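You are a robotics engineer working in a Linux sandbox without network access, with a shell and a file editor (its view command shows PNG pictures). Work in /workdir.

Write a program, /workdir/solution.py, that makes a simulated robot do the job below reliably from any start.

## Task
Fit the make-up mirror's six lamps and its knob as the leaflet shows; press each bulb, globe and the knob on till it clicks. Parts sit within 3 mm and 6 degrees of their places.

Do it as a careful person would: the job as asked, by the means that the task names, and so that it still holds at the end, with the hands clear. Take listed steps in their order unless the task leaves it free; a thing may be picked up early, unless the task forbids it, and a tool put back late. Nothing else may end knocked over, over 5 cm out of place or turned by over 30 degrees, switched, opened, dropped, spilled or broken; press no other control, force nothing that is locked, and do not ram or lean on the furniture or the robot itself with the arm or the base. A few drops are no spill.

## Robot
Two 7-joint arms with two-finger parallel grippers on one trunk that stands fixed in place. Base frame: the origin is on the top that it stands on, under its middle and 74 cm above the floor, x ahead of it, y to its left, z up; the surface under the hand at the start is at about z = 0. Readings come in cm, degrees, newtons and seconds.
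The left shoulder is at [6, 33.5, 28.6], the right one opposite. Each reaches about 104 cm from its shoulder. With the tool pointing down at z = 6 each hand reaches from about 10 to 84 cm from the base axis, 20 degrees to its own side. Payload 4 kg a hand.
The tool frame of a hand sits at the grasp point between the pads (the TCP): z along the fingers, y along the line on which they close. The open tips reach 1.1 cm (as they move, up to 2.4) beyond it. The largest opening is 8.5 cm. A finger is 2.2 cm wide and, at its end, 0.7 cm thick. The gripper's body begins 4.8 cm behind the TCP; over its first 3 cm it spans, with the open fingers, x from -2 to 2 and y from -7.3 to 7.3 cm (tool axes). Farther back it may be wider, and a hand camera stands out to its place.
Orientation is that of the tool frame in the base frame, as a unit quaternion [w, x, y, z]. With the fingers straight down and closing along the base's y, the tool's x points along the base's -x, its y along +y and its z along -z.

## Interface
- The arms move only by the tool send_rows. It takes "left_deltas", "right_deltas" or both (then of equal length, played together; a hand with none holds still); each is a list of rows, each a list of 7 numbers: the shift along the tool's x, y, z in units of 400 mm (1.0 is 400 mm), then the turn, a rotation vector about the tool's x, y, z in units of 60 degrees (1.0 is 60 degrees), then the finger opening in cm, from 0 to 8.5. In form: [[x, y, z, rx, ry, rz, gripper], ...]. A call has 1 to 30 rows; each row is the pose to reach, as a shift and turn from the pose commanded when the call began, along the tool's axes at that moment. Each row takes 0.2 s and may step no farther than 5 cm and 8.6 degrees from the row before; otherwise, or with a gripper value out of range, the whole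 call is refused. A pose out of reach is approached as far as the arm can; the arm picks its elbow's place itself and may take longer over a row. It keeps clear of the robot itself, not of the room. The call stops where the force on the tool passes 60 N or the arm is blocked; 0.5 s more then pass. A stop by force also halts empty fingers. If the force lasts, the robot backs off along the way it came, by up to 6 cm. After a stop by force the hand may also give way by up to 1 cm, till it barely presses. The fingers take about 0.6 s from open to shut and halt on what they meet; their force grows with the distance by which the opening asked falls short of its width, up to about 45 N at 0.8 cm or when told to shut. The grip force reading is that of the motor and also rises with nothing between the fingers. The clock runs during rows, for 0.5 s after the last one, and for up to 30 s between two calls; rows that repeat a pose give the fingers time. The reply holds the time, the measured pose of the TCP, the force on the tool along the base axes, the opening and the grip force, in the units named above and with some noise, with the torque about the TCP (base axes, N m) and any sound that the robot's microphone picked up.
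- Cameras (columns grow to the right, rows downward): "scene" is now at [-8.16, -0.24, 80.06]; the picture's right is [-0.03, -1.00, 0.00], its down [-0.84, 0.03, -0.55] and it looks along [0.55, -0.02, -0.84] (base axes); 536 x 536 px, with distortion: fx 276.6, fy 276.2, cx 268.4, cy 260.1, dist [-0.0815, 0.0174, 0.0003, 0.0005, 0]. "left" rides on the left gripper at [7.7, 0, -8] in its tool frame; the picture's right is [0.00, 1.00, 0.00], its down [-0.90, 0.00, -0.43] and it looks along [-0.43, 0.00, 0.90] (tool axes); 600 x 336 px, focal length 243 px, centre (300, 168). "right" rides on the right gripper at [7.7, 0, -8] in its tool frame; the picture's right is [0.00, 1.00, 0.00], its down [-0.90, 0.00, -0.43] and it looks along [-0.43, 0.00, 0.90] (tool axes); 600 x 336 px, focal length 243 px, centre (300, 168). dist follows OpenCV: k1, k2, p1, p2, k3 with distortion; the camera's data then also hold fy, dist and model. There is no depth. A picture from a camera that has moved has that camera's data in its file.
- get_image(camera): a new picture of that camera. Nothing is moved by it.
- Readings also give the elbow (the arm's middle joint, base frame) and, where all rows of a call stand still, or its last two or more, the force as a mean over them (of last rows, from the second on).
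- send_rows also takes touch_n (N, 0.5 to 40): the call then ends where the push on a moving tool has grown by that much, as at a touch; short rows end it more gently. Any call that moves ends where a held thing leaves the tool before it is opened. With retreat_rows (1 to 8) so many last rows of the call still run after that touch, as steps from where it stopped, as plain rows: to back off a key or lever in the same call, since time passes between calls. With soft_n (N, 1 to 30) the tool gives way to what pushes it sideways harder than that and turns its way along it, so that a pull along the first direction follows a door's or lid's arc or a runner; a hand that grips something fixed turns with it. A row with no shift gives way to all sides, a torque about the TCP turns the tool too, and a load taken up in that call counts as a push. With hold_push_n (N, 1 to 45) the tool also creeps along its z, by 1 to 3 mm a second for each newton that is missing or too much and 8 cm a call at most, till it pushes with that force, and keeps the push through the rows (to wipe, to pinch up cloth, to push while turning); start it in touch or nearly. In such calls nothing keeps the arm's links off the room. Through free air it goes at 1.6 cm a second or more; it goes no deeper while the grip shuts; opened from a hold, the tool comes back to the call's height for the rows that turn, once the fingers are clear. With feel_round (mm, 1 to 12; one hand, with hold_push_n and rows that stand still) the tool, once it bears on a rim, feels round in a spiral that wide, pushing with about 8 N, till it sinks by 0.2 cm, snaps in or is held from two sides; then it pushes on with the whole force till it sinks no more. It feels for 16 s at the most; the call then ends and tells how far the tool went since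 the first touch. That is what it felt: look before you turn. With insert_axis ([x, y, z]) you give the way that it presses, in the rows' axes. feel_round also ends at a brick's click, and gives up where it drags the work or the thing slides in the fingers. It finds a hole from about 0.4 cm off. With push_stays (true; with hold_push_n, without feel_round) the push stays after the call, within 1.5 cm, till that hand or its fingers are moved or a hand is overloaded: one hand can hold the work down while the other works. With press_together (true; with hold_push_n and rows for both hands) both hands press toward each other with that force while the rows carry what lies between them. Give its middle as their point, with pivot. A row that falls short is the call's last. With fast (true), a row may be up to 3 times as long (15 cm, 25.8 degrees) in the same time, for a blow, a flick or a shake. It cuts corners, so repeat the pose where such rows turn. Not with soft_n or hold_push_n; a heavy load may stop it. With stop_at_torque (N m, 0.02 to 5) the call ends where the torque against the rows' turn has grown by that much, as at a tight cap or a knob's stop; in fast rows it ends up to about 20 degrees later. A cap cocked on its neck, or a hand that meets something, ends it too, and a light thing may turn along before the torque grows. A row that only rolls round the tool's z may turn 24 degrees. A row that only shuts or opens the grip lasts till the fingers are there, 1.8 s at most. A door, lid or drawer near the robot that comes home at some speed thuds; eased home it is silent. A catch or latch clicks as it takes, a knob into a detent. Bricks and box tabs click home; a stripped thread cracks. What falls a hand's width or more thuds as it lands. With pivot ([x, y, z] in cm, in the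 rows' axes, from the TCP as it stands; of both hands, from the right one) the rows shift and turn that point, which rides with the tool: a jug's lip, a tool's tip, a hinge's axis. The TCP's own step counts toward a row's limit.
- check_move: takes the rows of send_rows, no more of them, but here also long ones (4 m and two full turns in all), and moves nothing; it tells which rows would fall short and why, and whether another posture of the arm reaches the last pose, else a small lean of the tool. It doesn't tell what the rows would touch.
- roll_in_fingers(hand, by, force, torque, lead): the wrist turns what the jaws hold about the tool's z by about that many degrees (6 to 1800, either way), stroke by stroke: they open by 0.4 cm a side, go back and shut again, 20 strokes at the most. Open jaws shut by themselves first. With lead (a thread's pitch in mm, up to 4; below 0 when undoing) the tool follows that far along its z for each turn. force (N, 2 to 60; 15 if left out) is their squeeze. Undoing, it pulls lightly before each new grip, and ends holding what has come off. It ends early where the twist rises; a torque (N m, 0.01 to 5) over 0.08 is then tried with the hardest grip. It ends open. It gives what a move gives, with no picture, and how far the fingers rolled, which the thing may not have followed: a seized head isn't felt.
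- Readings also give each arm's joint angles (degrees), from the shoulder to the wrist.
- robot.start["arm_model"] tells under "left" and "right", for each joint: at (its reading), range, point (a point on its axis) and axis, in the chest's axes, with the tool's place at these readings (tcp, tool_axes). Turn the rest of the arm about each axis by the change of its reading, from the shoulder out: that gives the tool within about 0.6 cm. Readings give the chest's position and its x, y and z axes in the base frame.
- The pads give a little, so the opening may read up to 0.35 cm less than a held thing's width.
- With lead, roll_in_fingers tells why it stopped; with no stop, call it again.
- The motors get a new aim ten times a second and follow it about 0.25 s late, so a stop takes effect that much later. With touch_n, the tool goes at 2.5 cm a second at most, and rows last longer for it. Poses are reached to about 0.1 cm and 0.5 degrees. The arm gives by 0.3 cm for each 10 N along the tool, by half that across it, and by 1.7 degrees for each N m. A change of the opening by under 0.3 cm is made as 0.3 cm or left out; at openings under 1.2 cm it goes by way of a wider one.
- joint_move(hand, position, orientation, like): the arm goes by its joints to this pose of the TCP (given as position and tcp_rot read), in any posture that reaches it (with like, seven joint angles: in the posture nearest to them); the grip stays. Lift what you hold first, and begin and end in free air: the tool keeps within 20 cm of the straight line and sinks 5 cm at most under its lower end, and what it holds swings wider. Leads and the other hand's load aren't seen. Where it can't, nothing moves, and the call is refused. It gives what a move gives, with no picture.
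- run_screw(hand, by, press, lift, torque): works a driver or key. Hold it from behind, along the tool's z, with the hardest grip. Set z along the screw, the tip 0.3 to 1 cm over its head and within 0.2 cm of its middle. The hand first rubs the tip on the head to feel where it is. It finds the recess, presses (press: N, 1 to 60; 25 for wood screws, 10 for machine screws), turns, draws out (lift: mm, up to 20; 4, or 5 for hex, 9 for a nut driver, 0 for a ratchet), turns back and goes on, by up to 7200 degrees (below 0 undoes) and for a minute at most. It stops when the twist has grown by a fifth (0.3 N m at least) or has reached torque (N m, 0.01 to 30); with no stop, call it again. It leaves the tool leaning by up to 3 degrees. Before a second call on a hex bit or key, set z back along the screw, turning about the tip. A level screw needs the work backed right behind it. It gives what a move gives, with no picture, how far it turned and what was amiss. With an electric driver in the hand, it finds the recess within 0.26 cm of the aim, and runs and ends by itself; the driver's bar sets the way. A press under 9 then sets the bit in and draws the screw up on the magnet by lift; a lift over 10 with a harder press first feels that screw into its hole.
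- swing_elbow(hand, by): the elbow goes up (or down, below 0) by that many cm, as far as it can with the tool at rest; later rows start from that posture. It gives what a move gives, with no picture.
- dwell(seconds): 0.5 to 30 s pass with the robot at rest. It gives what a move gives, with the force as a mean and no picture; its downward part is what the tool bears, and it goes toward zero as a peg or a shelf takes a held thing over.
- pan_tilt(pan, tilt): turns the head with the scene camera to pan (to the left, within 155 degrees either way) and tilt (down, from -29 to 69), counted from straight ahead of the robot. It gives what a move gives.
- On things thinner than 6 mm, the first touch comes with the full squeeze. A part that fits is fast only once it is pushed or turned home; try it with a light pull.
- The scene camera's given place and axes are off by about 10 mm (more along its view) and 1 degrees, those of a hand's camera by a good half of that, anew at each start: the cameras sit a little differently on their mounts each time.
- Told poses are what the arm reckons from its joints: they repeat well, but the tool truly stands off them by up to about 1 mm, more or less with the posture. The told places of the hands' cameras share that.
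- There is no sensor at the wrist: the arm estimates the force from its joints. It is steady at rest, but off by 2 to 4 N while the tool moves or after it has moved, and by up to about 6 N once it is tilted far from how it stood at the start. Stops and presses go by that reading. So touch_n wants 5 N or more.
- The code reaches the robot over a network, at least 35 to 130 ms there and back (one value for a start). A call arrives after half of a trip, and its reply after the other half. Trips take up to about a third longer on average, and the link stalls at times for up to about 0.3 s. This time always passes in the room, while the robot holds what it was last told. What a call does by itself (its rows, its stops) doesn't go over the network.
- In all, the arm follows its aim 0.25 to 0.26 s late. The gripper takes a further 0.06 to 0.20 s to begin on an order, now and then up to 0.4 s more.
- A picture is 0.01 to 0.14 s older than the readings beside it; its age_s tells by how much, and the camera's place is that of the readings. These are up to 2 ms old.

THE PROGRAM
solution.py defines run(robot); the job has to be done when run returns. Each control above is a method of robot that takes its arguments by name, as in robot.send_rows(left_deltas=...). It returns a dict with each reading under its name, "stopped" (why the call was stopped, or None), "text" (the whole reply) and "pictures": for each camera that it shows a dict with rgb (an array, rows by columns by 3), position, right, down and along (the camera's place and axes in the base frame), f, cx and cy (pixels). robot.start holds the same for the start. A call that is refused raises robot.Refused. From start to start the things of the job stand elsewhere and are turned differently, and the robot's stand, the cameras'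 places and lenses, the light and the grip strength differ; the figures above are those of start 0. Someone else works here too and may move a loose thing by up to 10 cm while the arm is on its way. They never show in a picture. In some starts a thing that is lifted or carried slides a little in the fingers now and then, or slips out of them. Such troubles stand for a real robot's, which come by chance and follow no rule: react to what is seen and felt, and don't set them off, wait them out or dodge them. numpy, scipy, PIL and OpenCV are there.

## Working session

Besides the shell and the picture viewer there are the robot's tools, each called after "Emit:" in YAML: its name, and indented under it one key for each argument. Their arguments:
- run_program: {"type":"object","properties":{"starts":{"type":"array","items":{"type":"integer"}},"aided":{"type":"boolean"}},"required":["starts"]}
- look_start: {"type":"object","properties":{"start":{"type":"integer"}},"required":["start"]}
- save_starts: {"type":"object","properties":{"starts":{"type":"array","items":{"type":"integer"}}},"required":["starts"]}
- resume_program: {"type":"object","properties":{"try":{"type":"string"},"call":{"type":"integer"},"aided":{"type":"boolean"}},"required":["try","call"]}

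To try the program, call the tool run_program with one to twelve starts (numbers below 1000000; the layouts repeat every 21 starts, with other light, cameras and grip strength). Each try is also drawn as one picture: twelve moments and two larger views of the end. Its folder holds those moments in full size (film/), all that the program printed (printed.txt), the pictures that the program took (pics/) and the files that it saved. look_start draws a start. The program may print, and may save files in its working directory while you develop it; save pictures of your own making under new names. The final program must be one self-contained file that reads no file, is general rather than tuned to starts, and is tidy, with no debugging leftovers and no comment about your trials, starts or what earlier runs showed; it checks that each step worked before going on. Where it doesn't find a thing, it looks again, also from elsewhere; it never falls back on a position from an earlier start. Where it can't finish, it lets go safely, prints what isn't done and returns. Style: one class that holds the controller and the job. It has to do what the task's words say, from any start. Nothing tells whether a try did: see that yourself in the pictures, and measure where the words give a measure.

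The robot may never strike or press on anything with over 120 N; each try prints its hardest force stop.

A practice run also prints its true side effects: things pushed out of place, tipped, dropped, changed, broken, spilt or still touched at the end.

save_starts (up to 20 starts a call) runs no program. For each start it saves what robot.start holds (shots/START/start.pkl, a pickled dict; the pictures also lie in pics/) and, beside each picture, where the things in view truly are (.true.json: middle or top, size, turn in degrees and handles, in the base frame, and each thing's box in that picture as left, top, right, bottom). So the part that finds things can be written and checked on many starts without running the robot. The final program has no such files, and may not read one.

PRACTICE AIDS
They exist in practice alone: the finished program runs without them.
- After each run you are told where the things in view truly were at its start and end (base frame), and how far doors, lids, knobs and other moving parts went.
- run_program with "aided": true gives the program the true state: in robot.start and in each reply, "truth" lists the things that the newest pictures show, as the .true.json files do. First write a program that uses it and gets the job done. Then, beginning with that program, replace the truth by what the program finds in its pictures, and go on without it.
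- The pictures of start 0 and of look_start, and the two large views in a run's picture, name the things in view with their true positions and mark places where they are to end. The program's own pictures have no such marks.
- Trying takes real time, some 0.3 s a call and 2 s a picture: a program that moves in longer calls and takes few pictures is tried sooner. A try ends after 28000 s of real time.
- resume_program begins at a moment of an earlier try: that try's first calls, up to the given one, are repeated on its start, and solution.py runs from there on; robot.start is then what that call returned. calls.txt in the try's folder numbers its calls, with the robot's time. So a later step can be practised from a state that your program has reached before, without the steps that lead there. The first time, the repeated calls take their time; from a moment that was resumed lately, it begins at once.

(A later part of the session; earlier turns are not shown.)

```bash
cd /workdir && sed -n 840,1244p src/core.py
```

```text
        except RuntimeError:
            self.failed.append(grasp.pose)
            raise
        if not stands(part.pose):
            self.leave_edge(hand)
        self.move(hand, self.raised(hand, self.aim[hand]))
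        return stands(part.pose) or grasp.width == BLADE_THICKNESS

    def reach_down(self, hand, part, grasp):
        """Lowers the open fingers beside the part, with a last look from just above it."""
        over = apply(part.pose, BODIES[part.kind])[:, 2].max() + 0.7 - apply(grasp.pose, UP * fingertip(grasp.width))[2]
        if self.feel(hand, shift(z=over) @ grasp.pose):
            raise RuntimeError(f'something is in the way of the {part.kind}')
        seen = self.sight(hand, part)
        if seen is None:
            raise RuntimeError(f'the {part.kind} is no longer under the hand')
        pose, part.pose = seen @ inv(part.pose) @ grasp.pose, seen
        self.move(hand, shift(z=over) @ pose)
        if self.feel(hand, pose, step=0.35) and self.aim[hand][2, 3] > pose[2, 3] + 0.2:
            raise RuntimeError(f'the fingers did not get down beside the {part.kind}')
        seen = self.sight(hand, part)
        if seen is not None and norm(middle(part.kind, seen) - middle(part.kind, part.pose)) > 0.5:
            raise RuntimeError(f'the {part.kind} has moved')

    def close_on(self, hand, part, grasp):
        """Shuts the fingers and checks by their width that they hold the part."""
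        pinch = grasp.width == BLADE_THICKNESS
        self.grip(hand, max(0, grasp.width - 0.9))
        for _ in range(6):
            if pinch and self.width(hand) > 0.8:
                self.roll_bulb(hand, part, grasp.opening)
        if abs(self.width(hand) - grasp.width + 0.03) > 0.25:
            self.grip(hand, grasp.opening)
            raise RuntimeError(f'the fingers did not close properly on the {part.kind}')
        part.width, part.grip = self.width(hand), inv(self.tool(hand)) @ part.pose
        if pinch:
            part.grip = shift(*part.grip[:3, 3]) @ turn(y=-90)
        part.grip[1, 3] -= middle(part.kind, part.grip)[1]
        self.parts = [other for other in self.parts if other is not part]
        self.held[hand] = part

    def roll_bulb(self, hand, part, opening):
        """Rolls a lying bulb by one stroke, where the fingers have met the edges of its blade."""
        start, foot, axis = self.aim[hand], part.pose[:3, 3], part.pose[:3, 2]
        back, forth = (shift(*foot + 0.25 * UP) @ turn(*axis * k) @ shift(*-foot) @ start for k in (-13, 13))
        self.grip(hand, opening)
        self.feel(hand, back)
        self.grip(hand, 0)
        if self.width(hand) > 0.8:
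            self.feel(hand, forth, touch=12)
            self.grip(hand, opening)
        self.feel(hand, start, touch=12)
        self.grip(hand, 0)

    def leave_edge(self, hand):
        """Carries a part away from the table's far edge as low as there is room, so that it can't fall off."""
        part, start = self.held[hand], self.aim[hand]
        inward = self.mirror[0, 3] + 5 - part.pose[0, 3]
        body = apply(start, np.r_[hand_points(part.width), apply(part.grip, BODIES[part.kind])])
        for rise, aside in product((1.2, 1.8, 2.6, 3.5), (0, 3, -3, 7, -7)) if inward < -2 else ():
            way = np.linspace([0, 0, rise], [inward, aside, rise], 20)
            if distance(body + way[:, None], self.obstacles()).min() > 0.55:
                self.move(hand, shift(*way[0]) @ start)
                return self.move(hand, shift(*way[-1]) @ start)

    def place_for(self, hand, poses, costs):
        """Of these poses for the held part, the one that suits the hand best, or None."""
        part = self.held[hand]
        best = self.choose(hand, [Record(pose=pose @ inv(part.grip), opening=part.width + 1.3, width=part.width,
                                         cost=cost) for pose, cost in zip(poses, costs)], self.obstacles())
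        return best and best.pose @ part.grip

    def set_down(self, hand, within=()):
        """Puts the held part on a free spot that the named hands reach too, as handily as the grip allows."""
        part = self.held[hand]
        spots = apply(self.mirror, lattice(range(-13, 7), [*range(-50, -21), *range(22, 51)], [0]))
        spots[:, 2] = self.floor(spots)
        strain = [sum(self.strain(arm, downward(*spot + 12 * UP, 180)) for arm in {hand, *within}) for spot in spots]
        ranks = (3 * np.clip(5.5 - distance(spots + 0.3 * UP, self.obstacles()[1:]), 0, None) + strain
                 + 0.03 * norm(spots - self.aim[hand][:3, 3], axis=1) + 2 * (spots[:, 2] == 0))
        poses, costs = [], []
        for best, yaw, pitch in product(np.argsort(ranks)[:90:30], range(0, 360, 30), range(-60, 61, 6)):
            tool = downward(0, 0, 0, yaw) @ turn(y=pitch)
            pose = tool @ part.grip
            tips = fingertip(part.width) * tool[2, 2] - 1.2 * abs(tool[2, 0])
            lowest = min(apply(pose, BODIES[part.kind])[:, 2].min(), tips)
            poses.append(shift(*spots[best] - [*middle(part.kind, pose)[:2], lowest]) @ pose)
            pinch = self.strain(hand, downward(*spots[best] + 3 * UP, heading(pose))) if part.kind == 'bulb' else 0
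            costs.append(ranks[best] + awkwardness(part.kind, pose) + 0.05 * abs(pitch) + min(pinch, 10))
        pose = self.place_for(hand, poses, costs)
        if pose is None:
            raise RuntimeError(f'there is no room to put the {part.kind} down')
        self.travel(hand, pose @ inv(part.grip))
        self.lower_and_leave(hand, pose @ inv(part.grip))
        self.unsure = list({*self.unsure, self.nearer(pose)})
        if part.kind == 'knob':
            self.knob_top = pose[:3, 2]

    def lower_and_leave(self, hand, pose):
        """Lowers the held part until it rests, at about this tool pose, and lets go of it."""
        if not self.feel(hand, shift(z=0.8) @ pose):
            self.feel(hand, shift(z=-0.3) @ pose, step=0.15, touch=5)
        self.let_go(hand)
        self.move(hand, self.raised(hand, self.aim[hand]))

    def hand_over(self, giver):
        """Passes a bulb that is pinched by its blade to the other hand, which takes it end on."""
        taker, part, side = OTHER[giver], self.held[giver], SIDE[giver]
        meeting = shift(44, self.mirror[1, 3] + 30 * side, 17) @ turn(x=45 * side) @ turn(z=-90 * side)
        bulb = max((meeting @ turn(z=roll) for roll in (0, 90, 180, 270)),
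                   key=lambda pose: (pose @ inv(part.grip))[:3, 2] @ meeting[:3, 0])
        self.travel(giver, bulb @ inv(part.grip))
        depth = KINDS['bulb'].waist - 1 + fingertip(1.5)
        take = min((meeting @ downward(0, 0, depth, yaw) for yaw in (90, -90)),
                   key=lambda pose: abs(self.posture(taker, pose)[2]))
        self.travel(taker, take @ shift(z=-10), 3.0)
        self.move(taker, take @ shift(z=-3.5))
        if not self.feel(taker, take):
            self.grip(taker, 0)
        if abs(self.width(taker) - 1.52) > 0.25:
            self.grip(taker, 3.0)
            self.move(taker, take @ shift(z=-10))
            raise RuntimeError('the taking hand missed the bulb')
        self.let_go(giver)
        part.width, part.grip = self.width(taker), inv(take) @ bulb
        self.held[taker] = part
        self.move(giver, self.aim[giver] @ shift(z=-7))
        self.park(giver)

    # ------------------------------------------------------------ fitting

    def foot(self, hand):
        """The height of the held part's foot."""
        return (self.tool(hand) @ self.held[hand].grip)[2, 3]

    def sunk(self, hand):
        """How far the held part's foot is under the rim of its seat."""
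        return KINDS[self.held[hand].kind].entry - self.foot(hand)

    def follow_slide(self, hand, view):
        """Corrects the grip where the view shows that the held part has slid in the fingers."""
        part, way = self.held[hand], self.tool(hand)[:3, 2]
        shape, pose = STANDING[part.kind], self.tool(hand) @ part.grip
        offsets = np.outer(np.arange(-1.5, 0.7, 0.1), way)
        best = offsets[np.argmax(contrast([view], shape, pose, offsets, 0.15) - 0.05 * norm(offsets, axis=1))]
        seen, score = refine([view], shape, shift(*best) @ pose, np.r_[way, 0, 0, 0][None], 0.15)
        slide = (seen - pose)[:3, 3] @ way
        if part.kind == 'bulb':
            if score > 0.3 and abs(slide) > 0.6:
                raise RuntimeError('the bulb has shifted in the fingers and is taken anew')
        elif score > 0.35 and abs(slide) > 0.3:
            # To the camera, a slide toward the tips looks like one across the pads, which is likelier.
            part.grip = (shift(z=slide) if slide < 0 else shift(0.75 * slide)) @ part.grip

    def seat_offset(self, hand, kind, seat):
        """How far the seat is seen from where it was thought to be, or None where it isn't seen."""
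        view = self.look(hand)
        self.follow_slide(hand, view)
        hide(view, apply(self.tool(hand) @ self.held[hand].grip, BODIES[kind]))
        if kind in ('collar', 'bulb'):
            offsets = on_level(view, find_slots(view), SOCKET_TOP) - apply(self.mirror, SOCKETS[seat] + UP * SOCKET_TOP)
            offsets = offsets[norm(offsets, axis=1) < 0.9]
            return offsets[norm(offsets, axis=1).argmin()] if len(offsets) else None
        if kind == 'globe':
            pose, score = locate([view], STANDING['bulb'], [self.seat('bulb', seat)], 0.75, SLIDE)
            return (pose - self.seat('bulb', seat))[:3, 3] if score > 0.5 else None
        return np.zeros(3)

    def line_up(self, hand, kind, seat):
        """The pose in which the held part is home, from a fresh look at its seat."""
        spins = (0, 180) if kind == 'bulb' else range(0, 360, 15)
        for attempt in range(3):
            home = self.place_for(hand, [self.seat(kind, seat) @ turn(z=spin) for spin in spins], [0] * len(spins))
            if home is None:
                raise RuntimeError(f'the {hand} hand has no room at the seat of the {kind}')
            self.travel(hand, shift(z=3 + attempt) @ home @ inv(self.held[hand].grip) @ shift(-4 - attempt))
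            offset = self.seat_offset(hand, kind, seat)
            if offset is not None:
                if norm(offset) > 0.25 and kind != 'globe':
                    self.mirror = shift(*offset) @ self.mirror
                return shift(*offset) @ home
            if attempt == 1:
                self.find_mirror(hand)
        raise RuntimeError(f'the seat of the {kind} was not seen')

    def gauge(self, hand, home):
        """Sets a bulb on its socket, beside the slot, to learn how far it sticks out of the fingers."""
        part = self.held[hand]
        pose = home @ shift(y=0.6) @ inv(part.grip)
        self.move(hand, self.raised(hand, pose))
        if not self.feel(hand, shift(z=1.5) @ pose) and not self.feel(hand, pose, step=0.15):
            raise RuntimeError('the bulb did not meet its socket')
        part.grip = inv(self.tool(hand)) @ shift(z=self.sunk(hand)) @ self.tool(hand) @ part.grip
        self.move(hand, shift(z=1.2) @ self.aim[hand])

    def peck(self, hand, home, pecks):
        """Tries a bulb's blade at several places and turns. Tells whether it went into the slot."""
        self.gauge(hand, home)
        for along, across, twist in pecks:
            pose = home @ shift(along, across) @ turn(z=twist) @ inv(self.held[hand].grip)
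            self.step_over(hand, shift(z=SOCKET_TOP - home[2, 3] + 0.45) @ pose)
            self.feel(hand, shift(z=-0.25) @ pose, step=0.15)
            if 0.1 < self.sunk(hand) < ENTERED:
                self.feel(hand, shift(z=-0.25) @ pose, step=0.15, touch=12)
            if self.sunk(hand) > ENTERED:
                return True
        return False

    def lower_in(self, hand, home, spiral):
        """Lowers a round part, feeling round where it meets the rim. Tells whether it went into its seat."""
        part = self.held[hand]
        spec, pose = KINDS[part.kind], home @ inv(part.grip)
        self.move(hand, self.raised(hand, pose))
        if self.feel(hand, shift(z=spec.entry - spec.home + 0.45) @ pose):
            return False
        for touch in (7, 12):
            self.feel(hand, shift(z=-0.25) @ pose, step=0.15, touch=touch)
            if self.sunk(hand) > ENTERED:
                return True
        self.send(hand, [self.aim[hand]] * 3, hold_push_n=10, feel_round=spiral, insert_axis=(-pose[2, :3]).tolist())
        return self.sunk(hand) > ENTERED

    def insert(self, hand, kind, seat):
        """Brings the held part into its seat, searching more widely after a second look."""
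        for pecks, spiral in ((PECKS[:15], 4), (PECKS, 6)):
            home = self.line_up(hand, kind, seat)
            if self.peck(hand, home, pecks) if kind == 'bulb' else self.lower_in(hand, home, spiral):
                return
        raise RuntimeError(f'the {kind} would not go in')

    def touch_top(self, hand, kind, place, opening):
        """Sets the fingertips on a part that sits in its seat. Tells how far it stands proud."""
        spec = KINDS[kind]
        pose = shift(*place[:2], spec.home + spec.height + fingertip(opening)) @ self.level(hand)
        self.step_over(hand, shift(z=1.8) @ pose)
        self.grip(hand, opening)
        if not self.feel(hand, shift(z=0.6) @ pose, touch=6) and not self.feel(hand, shift(z=-0.7) @ pose, 0.15, 5):
            raise RuntimeError(f'the {kind} is not in its seat')
        return self.tool(hand)[2, 3] - pose[2, 3]

    def level(self, hand):
        """The hand's turn about the vertical, with the fingers straight down."""
        return downward(0, 0, 0, np.degrees(np.arctan2(-self.aim[hand][0, 1], self.aim[hand][1, 1])))

    def press(self, hand, limit):
        """Pushes straight down, harder step by step, until there is a click or the force is reached."""
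        contact, rest, clicks = self.tool(hand), self.force(hand), self.clicks
        inward = unit((self.shoulder(hand) - contact[:3, 3])[:2])
        for _ in range(10):
            push = self.force(hand) - rest
            if self.clicks > clicks or push[2] > limit:
                break
            drift = (self.tool(hand) - contact)[:2, 3] - 0.015 * push[:2]
            if not self.send(hand, [shift(*0.1 * inward - 0.7 * drift, -0.45) @ self.aim[hand]] * 2):
                break
        self.move(hand, shift(z=2) @ contact)

    def fit(self, hand, kind, seat):
        """Brings the held part into its seat and presses it home; takes it out again if it won't go."""
        part, clicks = self.held[hand], self.clicks
        try:
            self.insert(hand, kind, seat)
            place = (self.tool(hand) @ part.grip)[:3, 3]
            self.let_go(hand)
        except RuntimeError:
            # A part that slips out right over its seat may well have fallen into it.
            place = self.seat(kind, seat)[:3, 3]
            if self.held[hand] or norm(apply(self.tool(hand), part.grip[:3, 3])[:2] - place[:2]) > 1.2:
                raise
        for _ in range(4):
            proud = self.touch_top(hand, kind, place, 3.1 if kind == 'collar' else 0)
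            if kind != 'collar' and self.clicks == clicks:
                self.press(hand, 10 if proud > 0.6 else 47)
            elif proud > 0.3:
                self.press(hand, 10)
            if proud < 0.3 if kind == 'collar' else self.clicks > clicks:
                self.fitted[kind].add(seat)
                return self.move(hand, self.raised(hand, self.aim[hand]))
        part.pose, part.shape = shift(z=proud) @ self.seat(kind, seat), STANDING[kind]
        grasp = self.plan_grasp(hand, part)
        if grasp:
            self.pick(hand, part, grasp)
        raise RuntimeError(f'the {kind} did not go home')

    # ------------------------------------------------------------ the job

    def open_seats(self, kind):
        """The seats that are ready for such a part and still lack it."""
        ready = {'collar': range(6), 'bulb': self.fitted['collar'], 'globe': self.fitted['bulb'], 'knob': [0]}[kind]
        return [seat for seat in ready if seat not in self.fitted[kind]]

    def route(self, part, seat):
        """The cost of bringing a part to a seat, 500 or more if no hand can, and the hand to pick it up."""
        def effort(hand, point):
            beyond = max(0, -SIDE[hand] * (point[1] - self.mirror[1, 3]))
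            if beyond and point[0] < self.mirror[0, 3] - 14:
                return 500
            return min(10 * self.strain(hand, downward(max(point[0], 38), point[1], 15, 180)), 500) + 0.2 * beyond

        start, goal = part.pose[:3, 3], self.seat(part.kind, seat)[:3, 3]
        passed = part.kind == 'bulb' and not stands(part.pose)
        return min((effort(hand, start) + effort(OTHER[hand] if passed else hand, goal), hand) for hand in SIDE)

    def next_move(self, kind):
        """Shares the parts out among the seats, and fits one of them or makes it easier to take."""
        seats = self.open_seats(kind)
        parts = self.loose(kind)[:len(seats)]
        routes = [[self.route(part, seat) for seat in seats] for part in parts]
        costs = [[cost + 0.002 * norm((part.pose - self.seat(kind, seat))[:2, 3]) ** 2
                  for seat, (cost, _) in zip(seats, row)] for part, row in zip(parts, routes)]
        pairs = [(parts[i], seats[j], *routes[i][j]) for i, j in zip(*linear_sum_assignment(costs))]
        pairs.sort(key=lambda pair: (pair[2] < 8, self.parked(pair[3]), -pair[2]))
        plans = []
        for part, seat, cost, hand in pairs:
            hand = hand if cost < 500 else self.nearer(part.pose)
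            grasp = self.plan_grasp(hand, part)
            if grasp:
                plans.append((grasp.cost + 8 * (cost >= 500), hand, part, grasp, seat if cost < 500 else None))
                if plans[-1][0] < 8:
                    break
        if not plans:
            return self.make_room(pairs[0][0])
        _, hand, part, grasp, seat = min(plans, key=lambda plan: plan[0])
        if not self.pick(hand, part, grasp) or seat is None:
            return self.set_down(hand, SIDE if seat is None else ())
        if not stands(part.pose):
            self.hand_over(hand)
            hand = OTHER[hand]
        self.fit(hand, kind, seat)

    def make_room(self, part):
        """Moves a part that cannot be taken as planned, or else one of its neighbours, to a free spot."""
        hand = self.nearer(part.pose)
        for thing in sorted(self.parts, key=lambda thing: norm((thing.pose - part.pose)[:3, 3]))[:4]:
            grasp = self.plan_grasp(hand, thing)
            if grasp:
                self.pick(hand, thing, grasp)
                return self.set_down(hand)
        raise RuntimeError(f'there is no room to take the {part.kind}')

    def clear_hands(self):
        """Puts down what a hand holds and parks both."""
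        for hand in sorted(SIDE, key=lambda hand: self.held[hand] is not None):
            if self.held[hand]:
                self.set_down(hand)
            self.park(hand)

    def get_bearings(self):
        """Finds the mirror and calibrates both hand cameras on it, from other heights if that fails."""
        for rise, seeker in ((0, 'right'), (3, 'left'), (6, 'right')):
            try:
                self.clear_hands()
                self.find_mirror(seeker)
                for hand in ('right', 'left'):
                    self.park(OTHER[hand])
                    self.calibrate(hand, rise)
                return
            except (RuntimeError, self.robot.Refused) as trouble:
                print('trying again:', trouble)
        raise RuntimeError('the mirror could not be measured')

    def fit_all(self, kind):
        """Fits the parts of one kind. After any trouble the hands are cleared and the table is surveyed anew."""
        spec, searches = KINDS[kind], 0
        self.tallest = max(self.tallest, spec.home + spec.height)
        for _ in range(spec.count + 18):
            if not self.open_seats(kind) or searches > 2:
                return
            try:
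                if self.unsure:
                    self.clear_hands()
                    self.take_stock()
                if self.loose(kind):
                    self.next_move(kind)
                else:
                    self.unsure, searches = list(SIDE), searches + 1
            except (RuntimeError, self.robot.Refused) as trouble:
                print('trying again:', trouble)
                self.unsure = list(SIDE)

    def finish(self):
        """Leaves the hands empty and clear, and tells what is and isn't done."""
        try:
            self.clear_hands()
        except (RuntimeError, self.robot.Refused) as trouble:
            print('while clearing the hands:', trouble)
            for hand in SIDE:
                if self.held[hand]:
                    self.lower_and_leave(hand, shift(z=-self.foot(hand)) @ self.aim[hand])
        missing = {kind: spec.count - len(self.fitted[kind]) for kind, spec in KINDS.items()}
        undone = ', '.join(f'{count} x {kind}' for kind, count in missing.items() if count)
        print(f'not fitted: {undone}' if undone else 'all six lamps and the knob are fitted')

    def run(self):
        try:
            self.get_bearings()
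            for kind in KINDS:
                self.fit_all(kind)
        except (RuntimeError, self.robot.Refused) as trouble:
            print('giving up:', trouble)
        self.finish()


def run(robot):
    MirrorFitter(robot).run()
```

```bash
cd /workdir && cat /tmp/p1.py; echo ------; cat /tmp/p2.py; echo ------; cat cx.py; echo -----; cat src/dev.py
```

```text
import sys,re,glob,os
for run in sys.argv[1:]:
  for d in sorted(glob.glob('runs/%s_start*'%run)):
    L=open(d+'/log.txt').read().split('\n'); ho=False; ins=False; zs=[]; rolls=0
    for n,l in enumerate(L):
        if l.startswith('> hand_over'): ho=True
        if l.startswith('> pick'): ho=False; rolls=0
        if 'roll_bulb' in l and l.startswith('>'): rolls+=1
        if ho and l.startswith('>> insert'): ins=True; zs=[]; pic=''
        if ins and 'HELD bulb' in l: pic+=' '+l.split()[2]
        if ins and "'touch_n'" in l:
            z=float(re.search(r'\[\s*(\S+)\s+(\S+)\s+(\S+?)\s*\]',l).group(3)); zs.append('%.2f%s'%(z,'' if 'TOUCH' in l else '-'))
        if ins and (l.startswith('>> touch_top') or l.startswith('!! insert')):
            ins=False; print(d[-3:],pic,'rolls',rolls,len(zs),' '.join(zs[:5]),'...',zs[-1:] ,l[:60] if '!!' in l else '')
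------
import sys,re,glob,os; sys.path.insert(0,'src')
import numpy as np
from core_v7 import PECKS
from collections import Counter
C={0:Counter(),1:Counter()}; first=[]
for run in sys.argv[1:]:
  for d in sorted(glob.glob('runs/%s_start*'%run)):
    L=open(d+'/log.txt').read().split('\n'); ho=False; ins=False
    for n,l in enumerate(L):
        if l.startswith('> hand_over'): ho=True
        if l.startswith('> pick'): ho=False
        if l.startswith('>> insert') and 'bulb' in l: ins=True; rnd=0; hand=l.split()[2]; seat=int(l.split()[4]); P=[]
        if ins and l.startswith('>>> gauge'): rnd+=1; cnt=-2
        if ins and "'touch_n': 7" in l:
            cnt+=1; p=np.array(re.search(r'\[\s*(\S+)\s+(\S+)\s+(\S+?)\s*\]',l).groups(),float)
            if cnt>0: P.append(p)
        if ins and (l.startswith('>> touch_top') or l.startswith('!! insert')):
            ins=False; key='fail' if '!!' in l else (rnd,PECKS[cnt-1]); C[ho][key]+=1
            if not P: continue
            y0=min((-6,-1,4),key=lambda y:abs(abs(P[0][1]-y)-13.7)); s=np.array([38+9*(seat//2),y0+13.7*(1-2*(seat%2))])
            first.append((ho,len(P)==1,*(P[0][:2]-s),hand=='left'))
            if len(P)>1: print(d[-3:],hand[0],'ho' if ho else 'st',key,'first',(P[0][:2]-s).round(2),'last',(P[-1][:2]-s).round(2))
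print(C); A=np.array(first,float)
for ho in (0,1):
    B=A[(A[:,0]==ho)&(A[:,1]==1)]; print(ho,len(B),'x',np.percentile(B[:,2],[0,5,50,95,100]).round(2),'y',np.percentile(B[:,3],[0,5,50,95,100]).round(2))
------
import sys,re,glob
# usage: cx.py run from to   |  cx.py run f k (k-th failure: from the last top-level step on)
d=glob.glob('runs/%s'%sys.argv[1])[0]; L=open(d+'/log.txt').read().split('\n')
def show(a,b):
    for n in range(a,b):
        l=L[n]
        if l.startswith('>> sight') or (l.startswith('!!') and L[n-1].startswith('!!')): continue
        l=re.sub(r' j \[.*?\]|stops so far.*?N|; the commanded pose.*|np.float64','',l); l=re.sub(r'\s+',' ',l).replace('[ ','[').replace("{'touch_n': ","{t").replace('stopped in row','stop')
        print(n+1,l[:200])
if sys.argv[2]=='f':
    F=[n for n,l in enumerate(L) if l.startswith('PRINT trying')]
    for k in sys.argv[3:]:
        b=F[int(k)]; a=max(n for n in range(b) if L[n].startswith('> pick')); show(a,b); print()
else: show(int(sys.argv[2])-1,int(sys.argv[3]))
-----


# ================================================================ development wrapper
import pickle, time, traceback, functools
np.set_printoptions(precision=2, suppress=True, linewidth=250)
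_LOG = open('log.txt', 'w')
_DATA = []
def log(*a): print(*a, file=_LOG, flush=True)
def _mid(kind, pose): return apply(pose, UP * KINDS[kind].height / 2)
def _desc(p): return '%s%s(%.1f,%.1f,%.1f)%.2f' % (p.kind, '' if stands(p.pose) else '/%.0f' % angle(p.pose[:3, 2], UP), *_mid(p.kind, p.pose), p.score)
def _true(reply, kind, c):
    L = [t for t in (reply.get('truth') or []) if kind in t['name']]
    if not L: return ''
    t = min(L, key=lambda t: norm(np.array(t['centre']) - c))
    return 'TRUE-est %s tilt %s yaw %s' % (np.array(t['centre']) - c, t.get('tilt'), t.get('yaw'))
class _Robot:
    def __init__(s, robot):
        s.r = robot; s.start = robot.start; s.Refused = robot.Refused; s.n = 0; s.m = None; s.last = robot.start; s.pics = 0
        s.rng = np.random.default_rng(int(abs(sum(robot.start['left_position']) * 1e4 + sum(robot.start['right_position']) * 100)) + SEED)
        s.plan = {k: (s.rng.integers(1, KINDS[k].count + 1), s.rng.choice([1, 2, 2, 2, 2, 3])) for k in s.rng.choice(list(KINDS), INJECT, replace=False)}
        s.picks = {k: 0 for k in KINDS}; s.cur = None; s.moves = 0; log('PLAN', s.plan)
    def inject(s, k):
        h = 'left' if 'left_deltas' in k else 'right'; part = s.m.held[h]; rows = k[h + '_deltas']
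        if not part or len(k) > 1: return
        if part is not s.cur: s.cur = part; s.picks[part.kind] += 1; s.moves = 0
        if norm(rows[-1][:6]) < 1e-6: return
        s.moves += 1
        if s.plan.get(part.kind) != (s.picks[part.kind], s.moves): return
        i = s.rng.integers(0, len(rows)); rows = (rows + rows[-1:] * 4)[:i + 4]
        k[h + '_deltas'] = rows[:i] + [r[:6] + [part.width + 1.2] for r in rows[i:]]
        return h
    def __getattr__(s, name):
        def call(**k):
            s.n += 1
            drop = INJECT and name == 'send_rows' and s.inject(k)
            try:
                r = getattr(s.r, name)(**k)
                if drop:
                    s.n += 1; h = drop; w = s.m.opening[h]
                    r = dict(s.r.send_rows(**{h + '_deltas': [[0, 0, 0, 0, 0, 0, w]] * 5})); r['stopped'] = 'INJECTED DROP'; log('INJECTED DROP', h)
            except s.Refused as e:
                log('#%d REFUSED' % s.n, name, e); raise
            s.last = r
            say = ' | '.join(l for l in r.get('text', '').split('\n') if l and not l.startswith(('left_', 'right_', 'chest', 'head', 't:', 'left joints', 'right joints', 'truth')))
            say = say.replace("the force on the tool changed by as much as was asked; the commanded pose now lies on the row's line, as far along as the tool got", 'TOUCH')[:300]
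            if name == 'get_image':
                s.pics += 1; h = k['camera']; m = s.m
                if h in SIDE:
                    p = dict(r['pictures'][h]); p.pop('rgb'); part = m.held[h]
                    _DATA.append(dict(n=s.n, k=s.pics, hand=h, pic=p, tool=m.tool(h), width=m.width(h), mount=m.mount[h].copy(), truth=r.get('truth'), stack=list(_STACK),
                                      held=part and (part.kind, part.grip.copy()), mirror=m.mirror))
                    log('  #%d pic %d' % (s.n, s.pics), h, *(('HELD', part.kind, 'tool x', m.tool(h)[:3, 0], _true(r, part.kind, _mid(part.kind, m.tool(h) @ part.grip))) if part else ()))
            else:
                h = k.get('hand') or ('left' if 'left_deltas' in k else 'right')
                w, x, y, z = r[h + '_tcp_rot']; R = Rotation.from_quat([x, y, z, w])
                e = ''
                if name == 'send_rows':
                    row = np.array(k[h + '_deltas'][-1]); G = s.m.aim[h] @ shift(*row[:3] * 40) @ turn(*row[3:6] * 60)
                    e = 'n%d err %s %s' % (len(k[h + '_deltas']), np.array(r[h + '_position']) - G[:3, 3], np.round((R * Rotation.from_matrix(G[:3, :3]).inv()).as_rotvec(degrees=True), 1))
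                log('  #%d %.1f' % (s.n, r['t']), name if name != 'send_rows' else '', h[0], np.array(r[h + '_position']), e, 'F', np.round(r[h + '_wrist_force']).astype(int), 'w', r[h + '_gripper_width'],
                    'j', np.round(r[h + '_joint angles']).astype(int)[[2, 5, 6]], {a: b for a, b in k.items() if 'deltas' not in a} or '', say)
            return r
        return call
_STACK = []
def _trace(name):
    f = getattr(MirrorFitter, name)
    @functools.wraps(f)
    def g(self, *a, **k):
        def show(x):
            if isinstance(x, Record): return _desc(x) if hasattr(x, 'kind') else 'grasp(%s open %.1f tilt %.0f cost %.1f)' % (x.pose[:3, 3], x.opening, np.degrees(np.arccos(min(1, -x.pose[2, 2]))), x.cost) if hasattr(x, 'opening') else ''
            if isinstance(x, np.ndarray): return str(x[:3, 3] if x.shape == (4, 4) else x)
            if isinstance(x, tuple): return ' '.join(map(show, x))
            return '%.2f' % x if isinstance(x, float) else str(x)
        log('>' * (len(_STACK) + 1), name, *map(show, a)); _STACK.append(name)
        if name == 'follow_slide': g0 = self.held[a[0]].grip.copy()
        try: r = f(self, *a, **k)
        except Exception as e:
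            log('!!', name, repr(e)); raise
        finally: _STACK.pop()
        if name == 'survey': log('   parts', len(self.parts), *map(_desc, self.parts), '\n   trays', *[show(t) for t in self.trays.values()], 'leaflet', *[show(t) for t in self.leaflet.values()])
        elif name == 'calibrate': log('   mount', self.mount[a[0]][:3, 3], rotation_vector(self.mount[a[0]]), 'mirror', self.mirror[:2, 3], rotation_vector(self.mirror)[2].round(2))
        elif name == 'examine_knob': log('   = knob', _desc(a[1]), 'heading %.0f' % heading(a[1].pose), _true(self.robot.last, 'knob', _mid('knob', a[1].pose)))
        elif name == 'sight' and r is None: log('   = NOT SEEN')
        elif name == 'follow_slide':
            if norm(g0 - self.held[a[0]].grip) > 1e-6: log('   = SLID', (self.held[a[0]].grip - g0)[:3, 3])
        elif name == 'sight': log('   = moved', (r - a[1].pose)[:2, 3], 'turned %.1f' % norm(rotation_vector(r @ inv(a[1].pose))), _true(self.robot.last, a[1].kind, _mid(a[1].kind, r)))
        elif r is not None: log('   =', name, show(r))
        return r
    setattr(MirrorFitter, name, g)
for _n in TRACED:
    if hasattr(MirrorFitter, _n): _trace(_n)
def run(robot):
    global print
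    real = print
    def print(*a, **k):
        if 'file' in k: return real(*a, **k)
        real('PRINT', *a, file=_LOG, flush=True); real(*a)
    r = _Robot(robot); m = r.m = MirrorFitter(r)
    try: m.run()
    except Exception:
        log(traceback.format_exc()); real(traceback.format_exc()[-400:])
    pickle.dump(_DATA, open('data.pkl', 'wb'))
    real('t', m.reading['t'], 'calls', r.n, 'clicks', m.clicks)
```

```bash
cd /workdir && for s in 137 139 141 144 136; do echo "=== $s"; grep -E "^(PRINT|!!)" runs/029_start$s/log.txt; done; grep -E "^(> |PRINT|!!)" runs/029_start139/log.txt | cut -c1-160 | head -150
```

```text
=== 137
!! pick RuntimeError('the bulb slipped out of the left hand')
PRINT trying again: the bulb slipped out of the left hand
!! reach_down RuntimeError('the bulb is no longer under the hand')
!! pick RuntimeError('the bulb is no longer under the hand')
PRINT trying again: the bulb is no longer under the hand
!! insert RuntimeError('the bulb would not go in')
!! fit RuntimeError('the bulb would not go in')
PRINT trying again: the bulb would not go in
!! pick RuntimeError('the bulb slipped out of the left hand')
PRINT trying again: the bulb slipped out of the left hand
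PRINT all six lamps and the knob are fitted
=== 139
!! insert RuntimeError('the bulb would not go in')
!! fit RuntimeError('the bulb would not go in')
PRINT trying again: the bulb would not go in
!! insert RuntimeError('the bulb would not go in')
!! fit RuntimeError('the bulb would not go in')
PRINT trying again: the bulb would not go in
!! pick RuntimeError('the fingers did not close properly on the bulb')
PRINT trying again: the fingers did not close properly on the bulb
!! pick RuntimeError('the fingers did not close properly on the bulb')
PRINT trying again: the fingers did not close properly on the bulb
PRINT all six lamps and the knob are fitted
=== 141
!! insert RuntimeError('the bulb would not go in')
!! fit RuntimeError('the bulb would not go in')
PRINT trying again: the bulb would not go in
PRINT all six lamps and the knob are fitted
=== 144
PRINT all six lamps and the knob are fitted
=== 136
!! insert RuntimeError('the globe would not go in')
!! fit RuntimeError('the globe would not go in')
PRINT trying again: the globe would not go in
PRINT all six lamps and the knob are fitted
> clear_hands
> find_mirror right
> calibrate right 0
> calibrate left 0
> clear_hands
> survey right
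> survey left
> pick left collar(53.1,33.5,1.0)0.91 grasp([53.08 33.5   2.89] open 5.8 tilt 0 cost 0.0)
> fit left collar 4
> pick left collar(36.5,35.4,1.0)0.90 grasp([36.51 35.39  2.89] open 5.8 tilt 0 cost 3.4)
> fit left collar 0
> pick left collar(44.0,35.4,1.0)0.89 grasp([44.   35.44  2.89] open 5.8 tilt 0 cost 0.2)
> fit left collar 2
> pick right collar(51.7,-27.6,1.0)0.97 grasp([ 51.67 -27.59   2.89] open 5.8 tilt 0 cost 0.0)
> fit right collar 5
> pick right collar(44.2,-27.6,1.0)0.94 grasp([ 44.16 -27.6    2.89] open 5.8 tilt 0 cost 0.2)
> fit right collar 3
> pick right collar(36.7,-27.6,1.0)0.83 grasp([ 36.7  -27.58   2.89] open 5.8 tilt 0 cost 3.3)
> fit right collar 1
> pick left bulb/90(58.2,31.2,1.3)0.79 grasp([56.27 29.76  3.11] open 1.8 tilt 0 cost 0.3)
> hand_over left
> fit right bulb 2
> pick right bulb(51.7,-21.4,2.5)1.00 grasp([ 51.72 -21.39   4.87] open 3.0 tilt 0 cost 0.2)
> fit right bulb 5
> pick right bulb(44.2,-21.4,2.5)0.99 grasp([ 44.2  -21.39   4.87] open 3.0 tilt 0 cost 0.4)
> fit right bulb 3
!! insert RuntimeError('the bulb would not go in')
!! fit RuntimeError('the bulb would not go in')
PRINT trying again: the bulb would not go in
> clear_hands
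> survey left
> survey right
> pick right bulb(36.6,-21.4,2.5)0.98 grasp([ 36.64 -21.38   4.87] open 3.0 tilt 0 cost 0.8)
> fit right bulb 1
> pick right bulb/90(47.6,-27.1,1.3)0.71 grasp([ 49.17 -28.94   3.11] open 1.8 tilt 0 cost 0.1)
> hand_over right
> fit left bulb 4
> pick left bulb/90(26.5,34.0,0.8)0.78 grasp([28.9  34.81  2.81] open 1.8 tilt 10 cost 13.2)
> hand_over left
> fit right bulb 0
> pick left bulb/90(41.1,28.6,1.3)0.94 grasp([40.43 28.79  3.14] open 2.3 tilt 0 cost 20.7)
> set_down left 
> clear_hands
> survey left
> pick left bulb/90(39.9,35.0,1.3)0.80 grasp([41.13 37.06  3.11] open 1.8 tilt 0 cost 1.3)
> hand_over left
> fit right bulb 3
!! insert RuntimeError('the bulb would not go in')
!! fit RuntimeError('the bulb would not go in')
PRINT trying again: the bulb would not go in
> clear_hands
> survey left
> survey right
> pick right bulb/90(47.7,-26.8,1.3)0.78 grasp([ 49.13 -28.75   3.11] open 1.8 tilt 0 cost 0.5)
!! pick RuntimeError('the fingers did not close properly on the bulb')
PRINT trying again: the fingers did not close properly on the bulb
> clear_hands
> survey right
> survey left
> make_room bulb/90(40.2,-34.8,1.3)0.81
> clear_hands
> survey right
> pick right bulb/90(40.2,-34.8,1.3)0.80 grasp([ 42.03 -36.37   3.11] open 1.4 tilt 0 cost 6.4)
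!! pick RuntimeError('the fingers did not close properly on the bulb')
PRINT trying again: the fingers did not close properly on the bulb
> clear_hands
> survey right
> survey left
> pick right bulb/90(40.5,-33.1,1.3)0.86 grasp([ 42.37 -34.71   3.54] open 1.8 tilt 0 cost 11.9)
> hand_over right
> fit left bulb 3
> pick left globe(58.2,43.6,3.2)0.95 grasp([58.15 43.62  4.69] open 6.2 tilt 0 cost 0.0)
> fit left globe 4
> pick left globe(36.4,42.9,3.2)0.90 grasp([36.43 42.87  4.69] open 6.2 tilt 0 cost 1.0)
> fit left globe 0
> pick left globe(37.5,50.9,2.7)0.84 grasp([37.53 50.86  4.19] open 6.2 tilt 0 cost 0.2)
> fit left globe 2
> pick right globe(51.7,-34.8,3.2)0.95 grasp([ 51.71 -34.81   4.69] open 6.2 tilt 0 cost 0.0)
> fit right globe 5
> pick right globe(44.3,-27.8,3.2)0.92 grasp([ 44.25 -27.85   4.69] open 6.2 tilt 0 cost 0.0)
> fit right globe 3
> pick right globe(36.7,-34.9,3.2)0.91 grasp([ 36.69 -34.91   4.69] open 6.2 tilt 0 cost 1.8)
> fit right globe 1
> pick left knob(58.0,50.7,0.9)0.82 grasp([57.96 50.74  2.63] open 4.0 tilt 0 cost 0.0)
> fit left knob 0
> clear_hands
PRINT all six lamps and the knob are fitted
```

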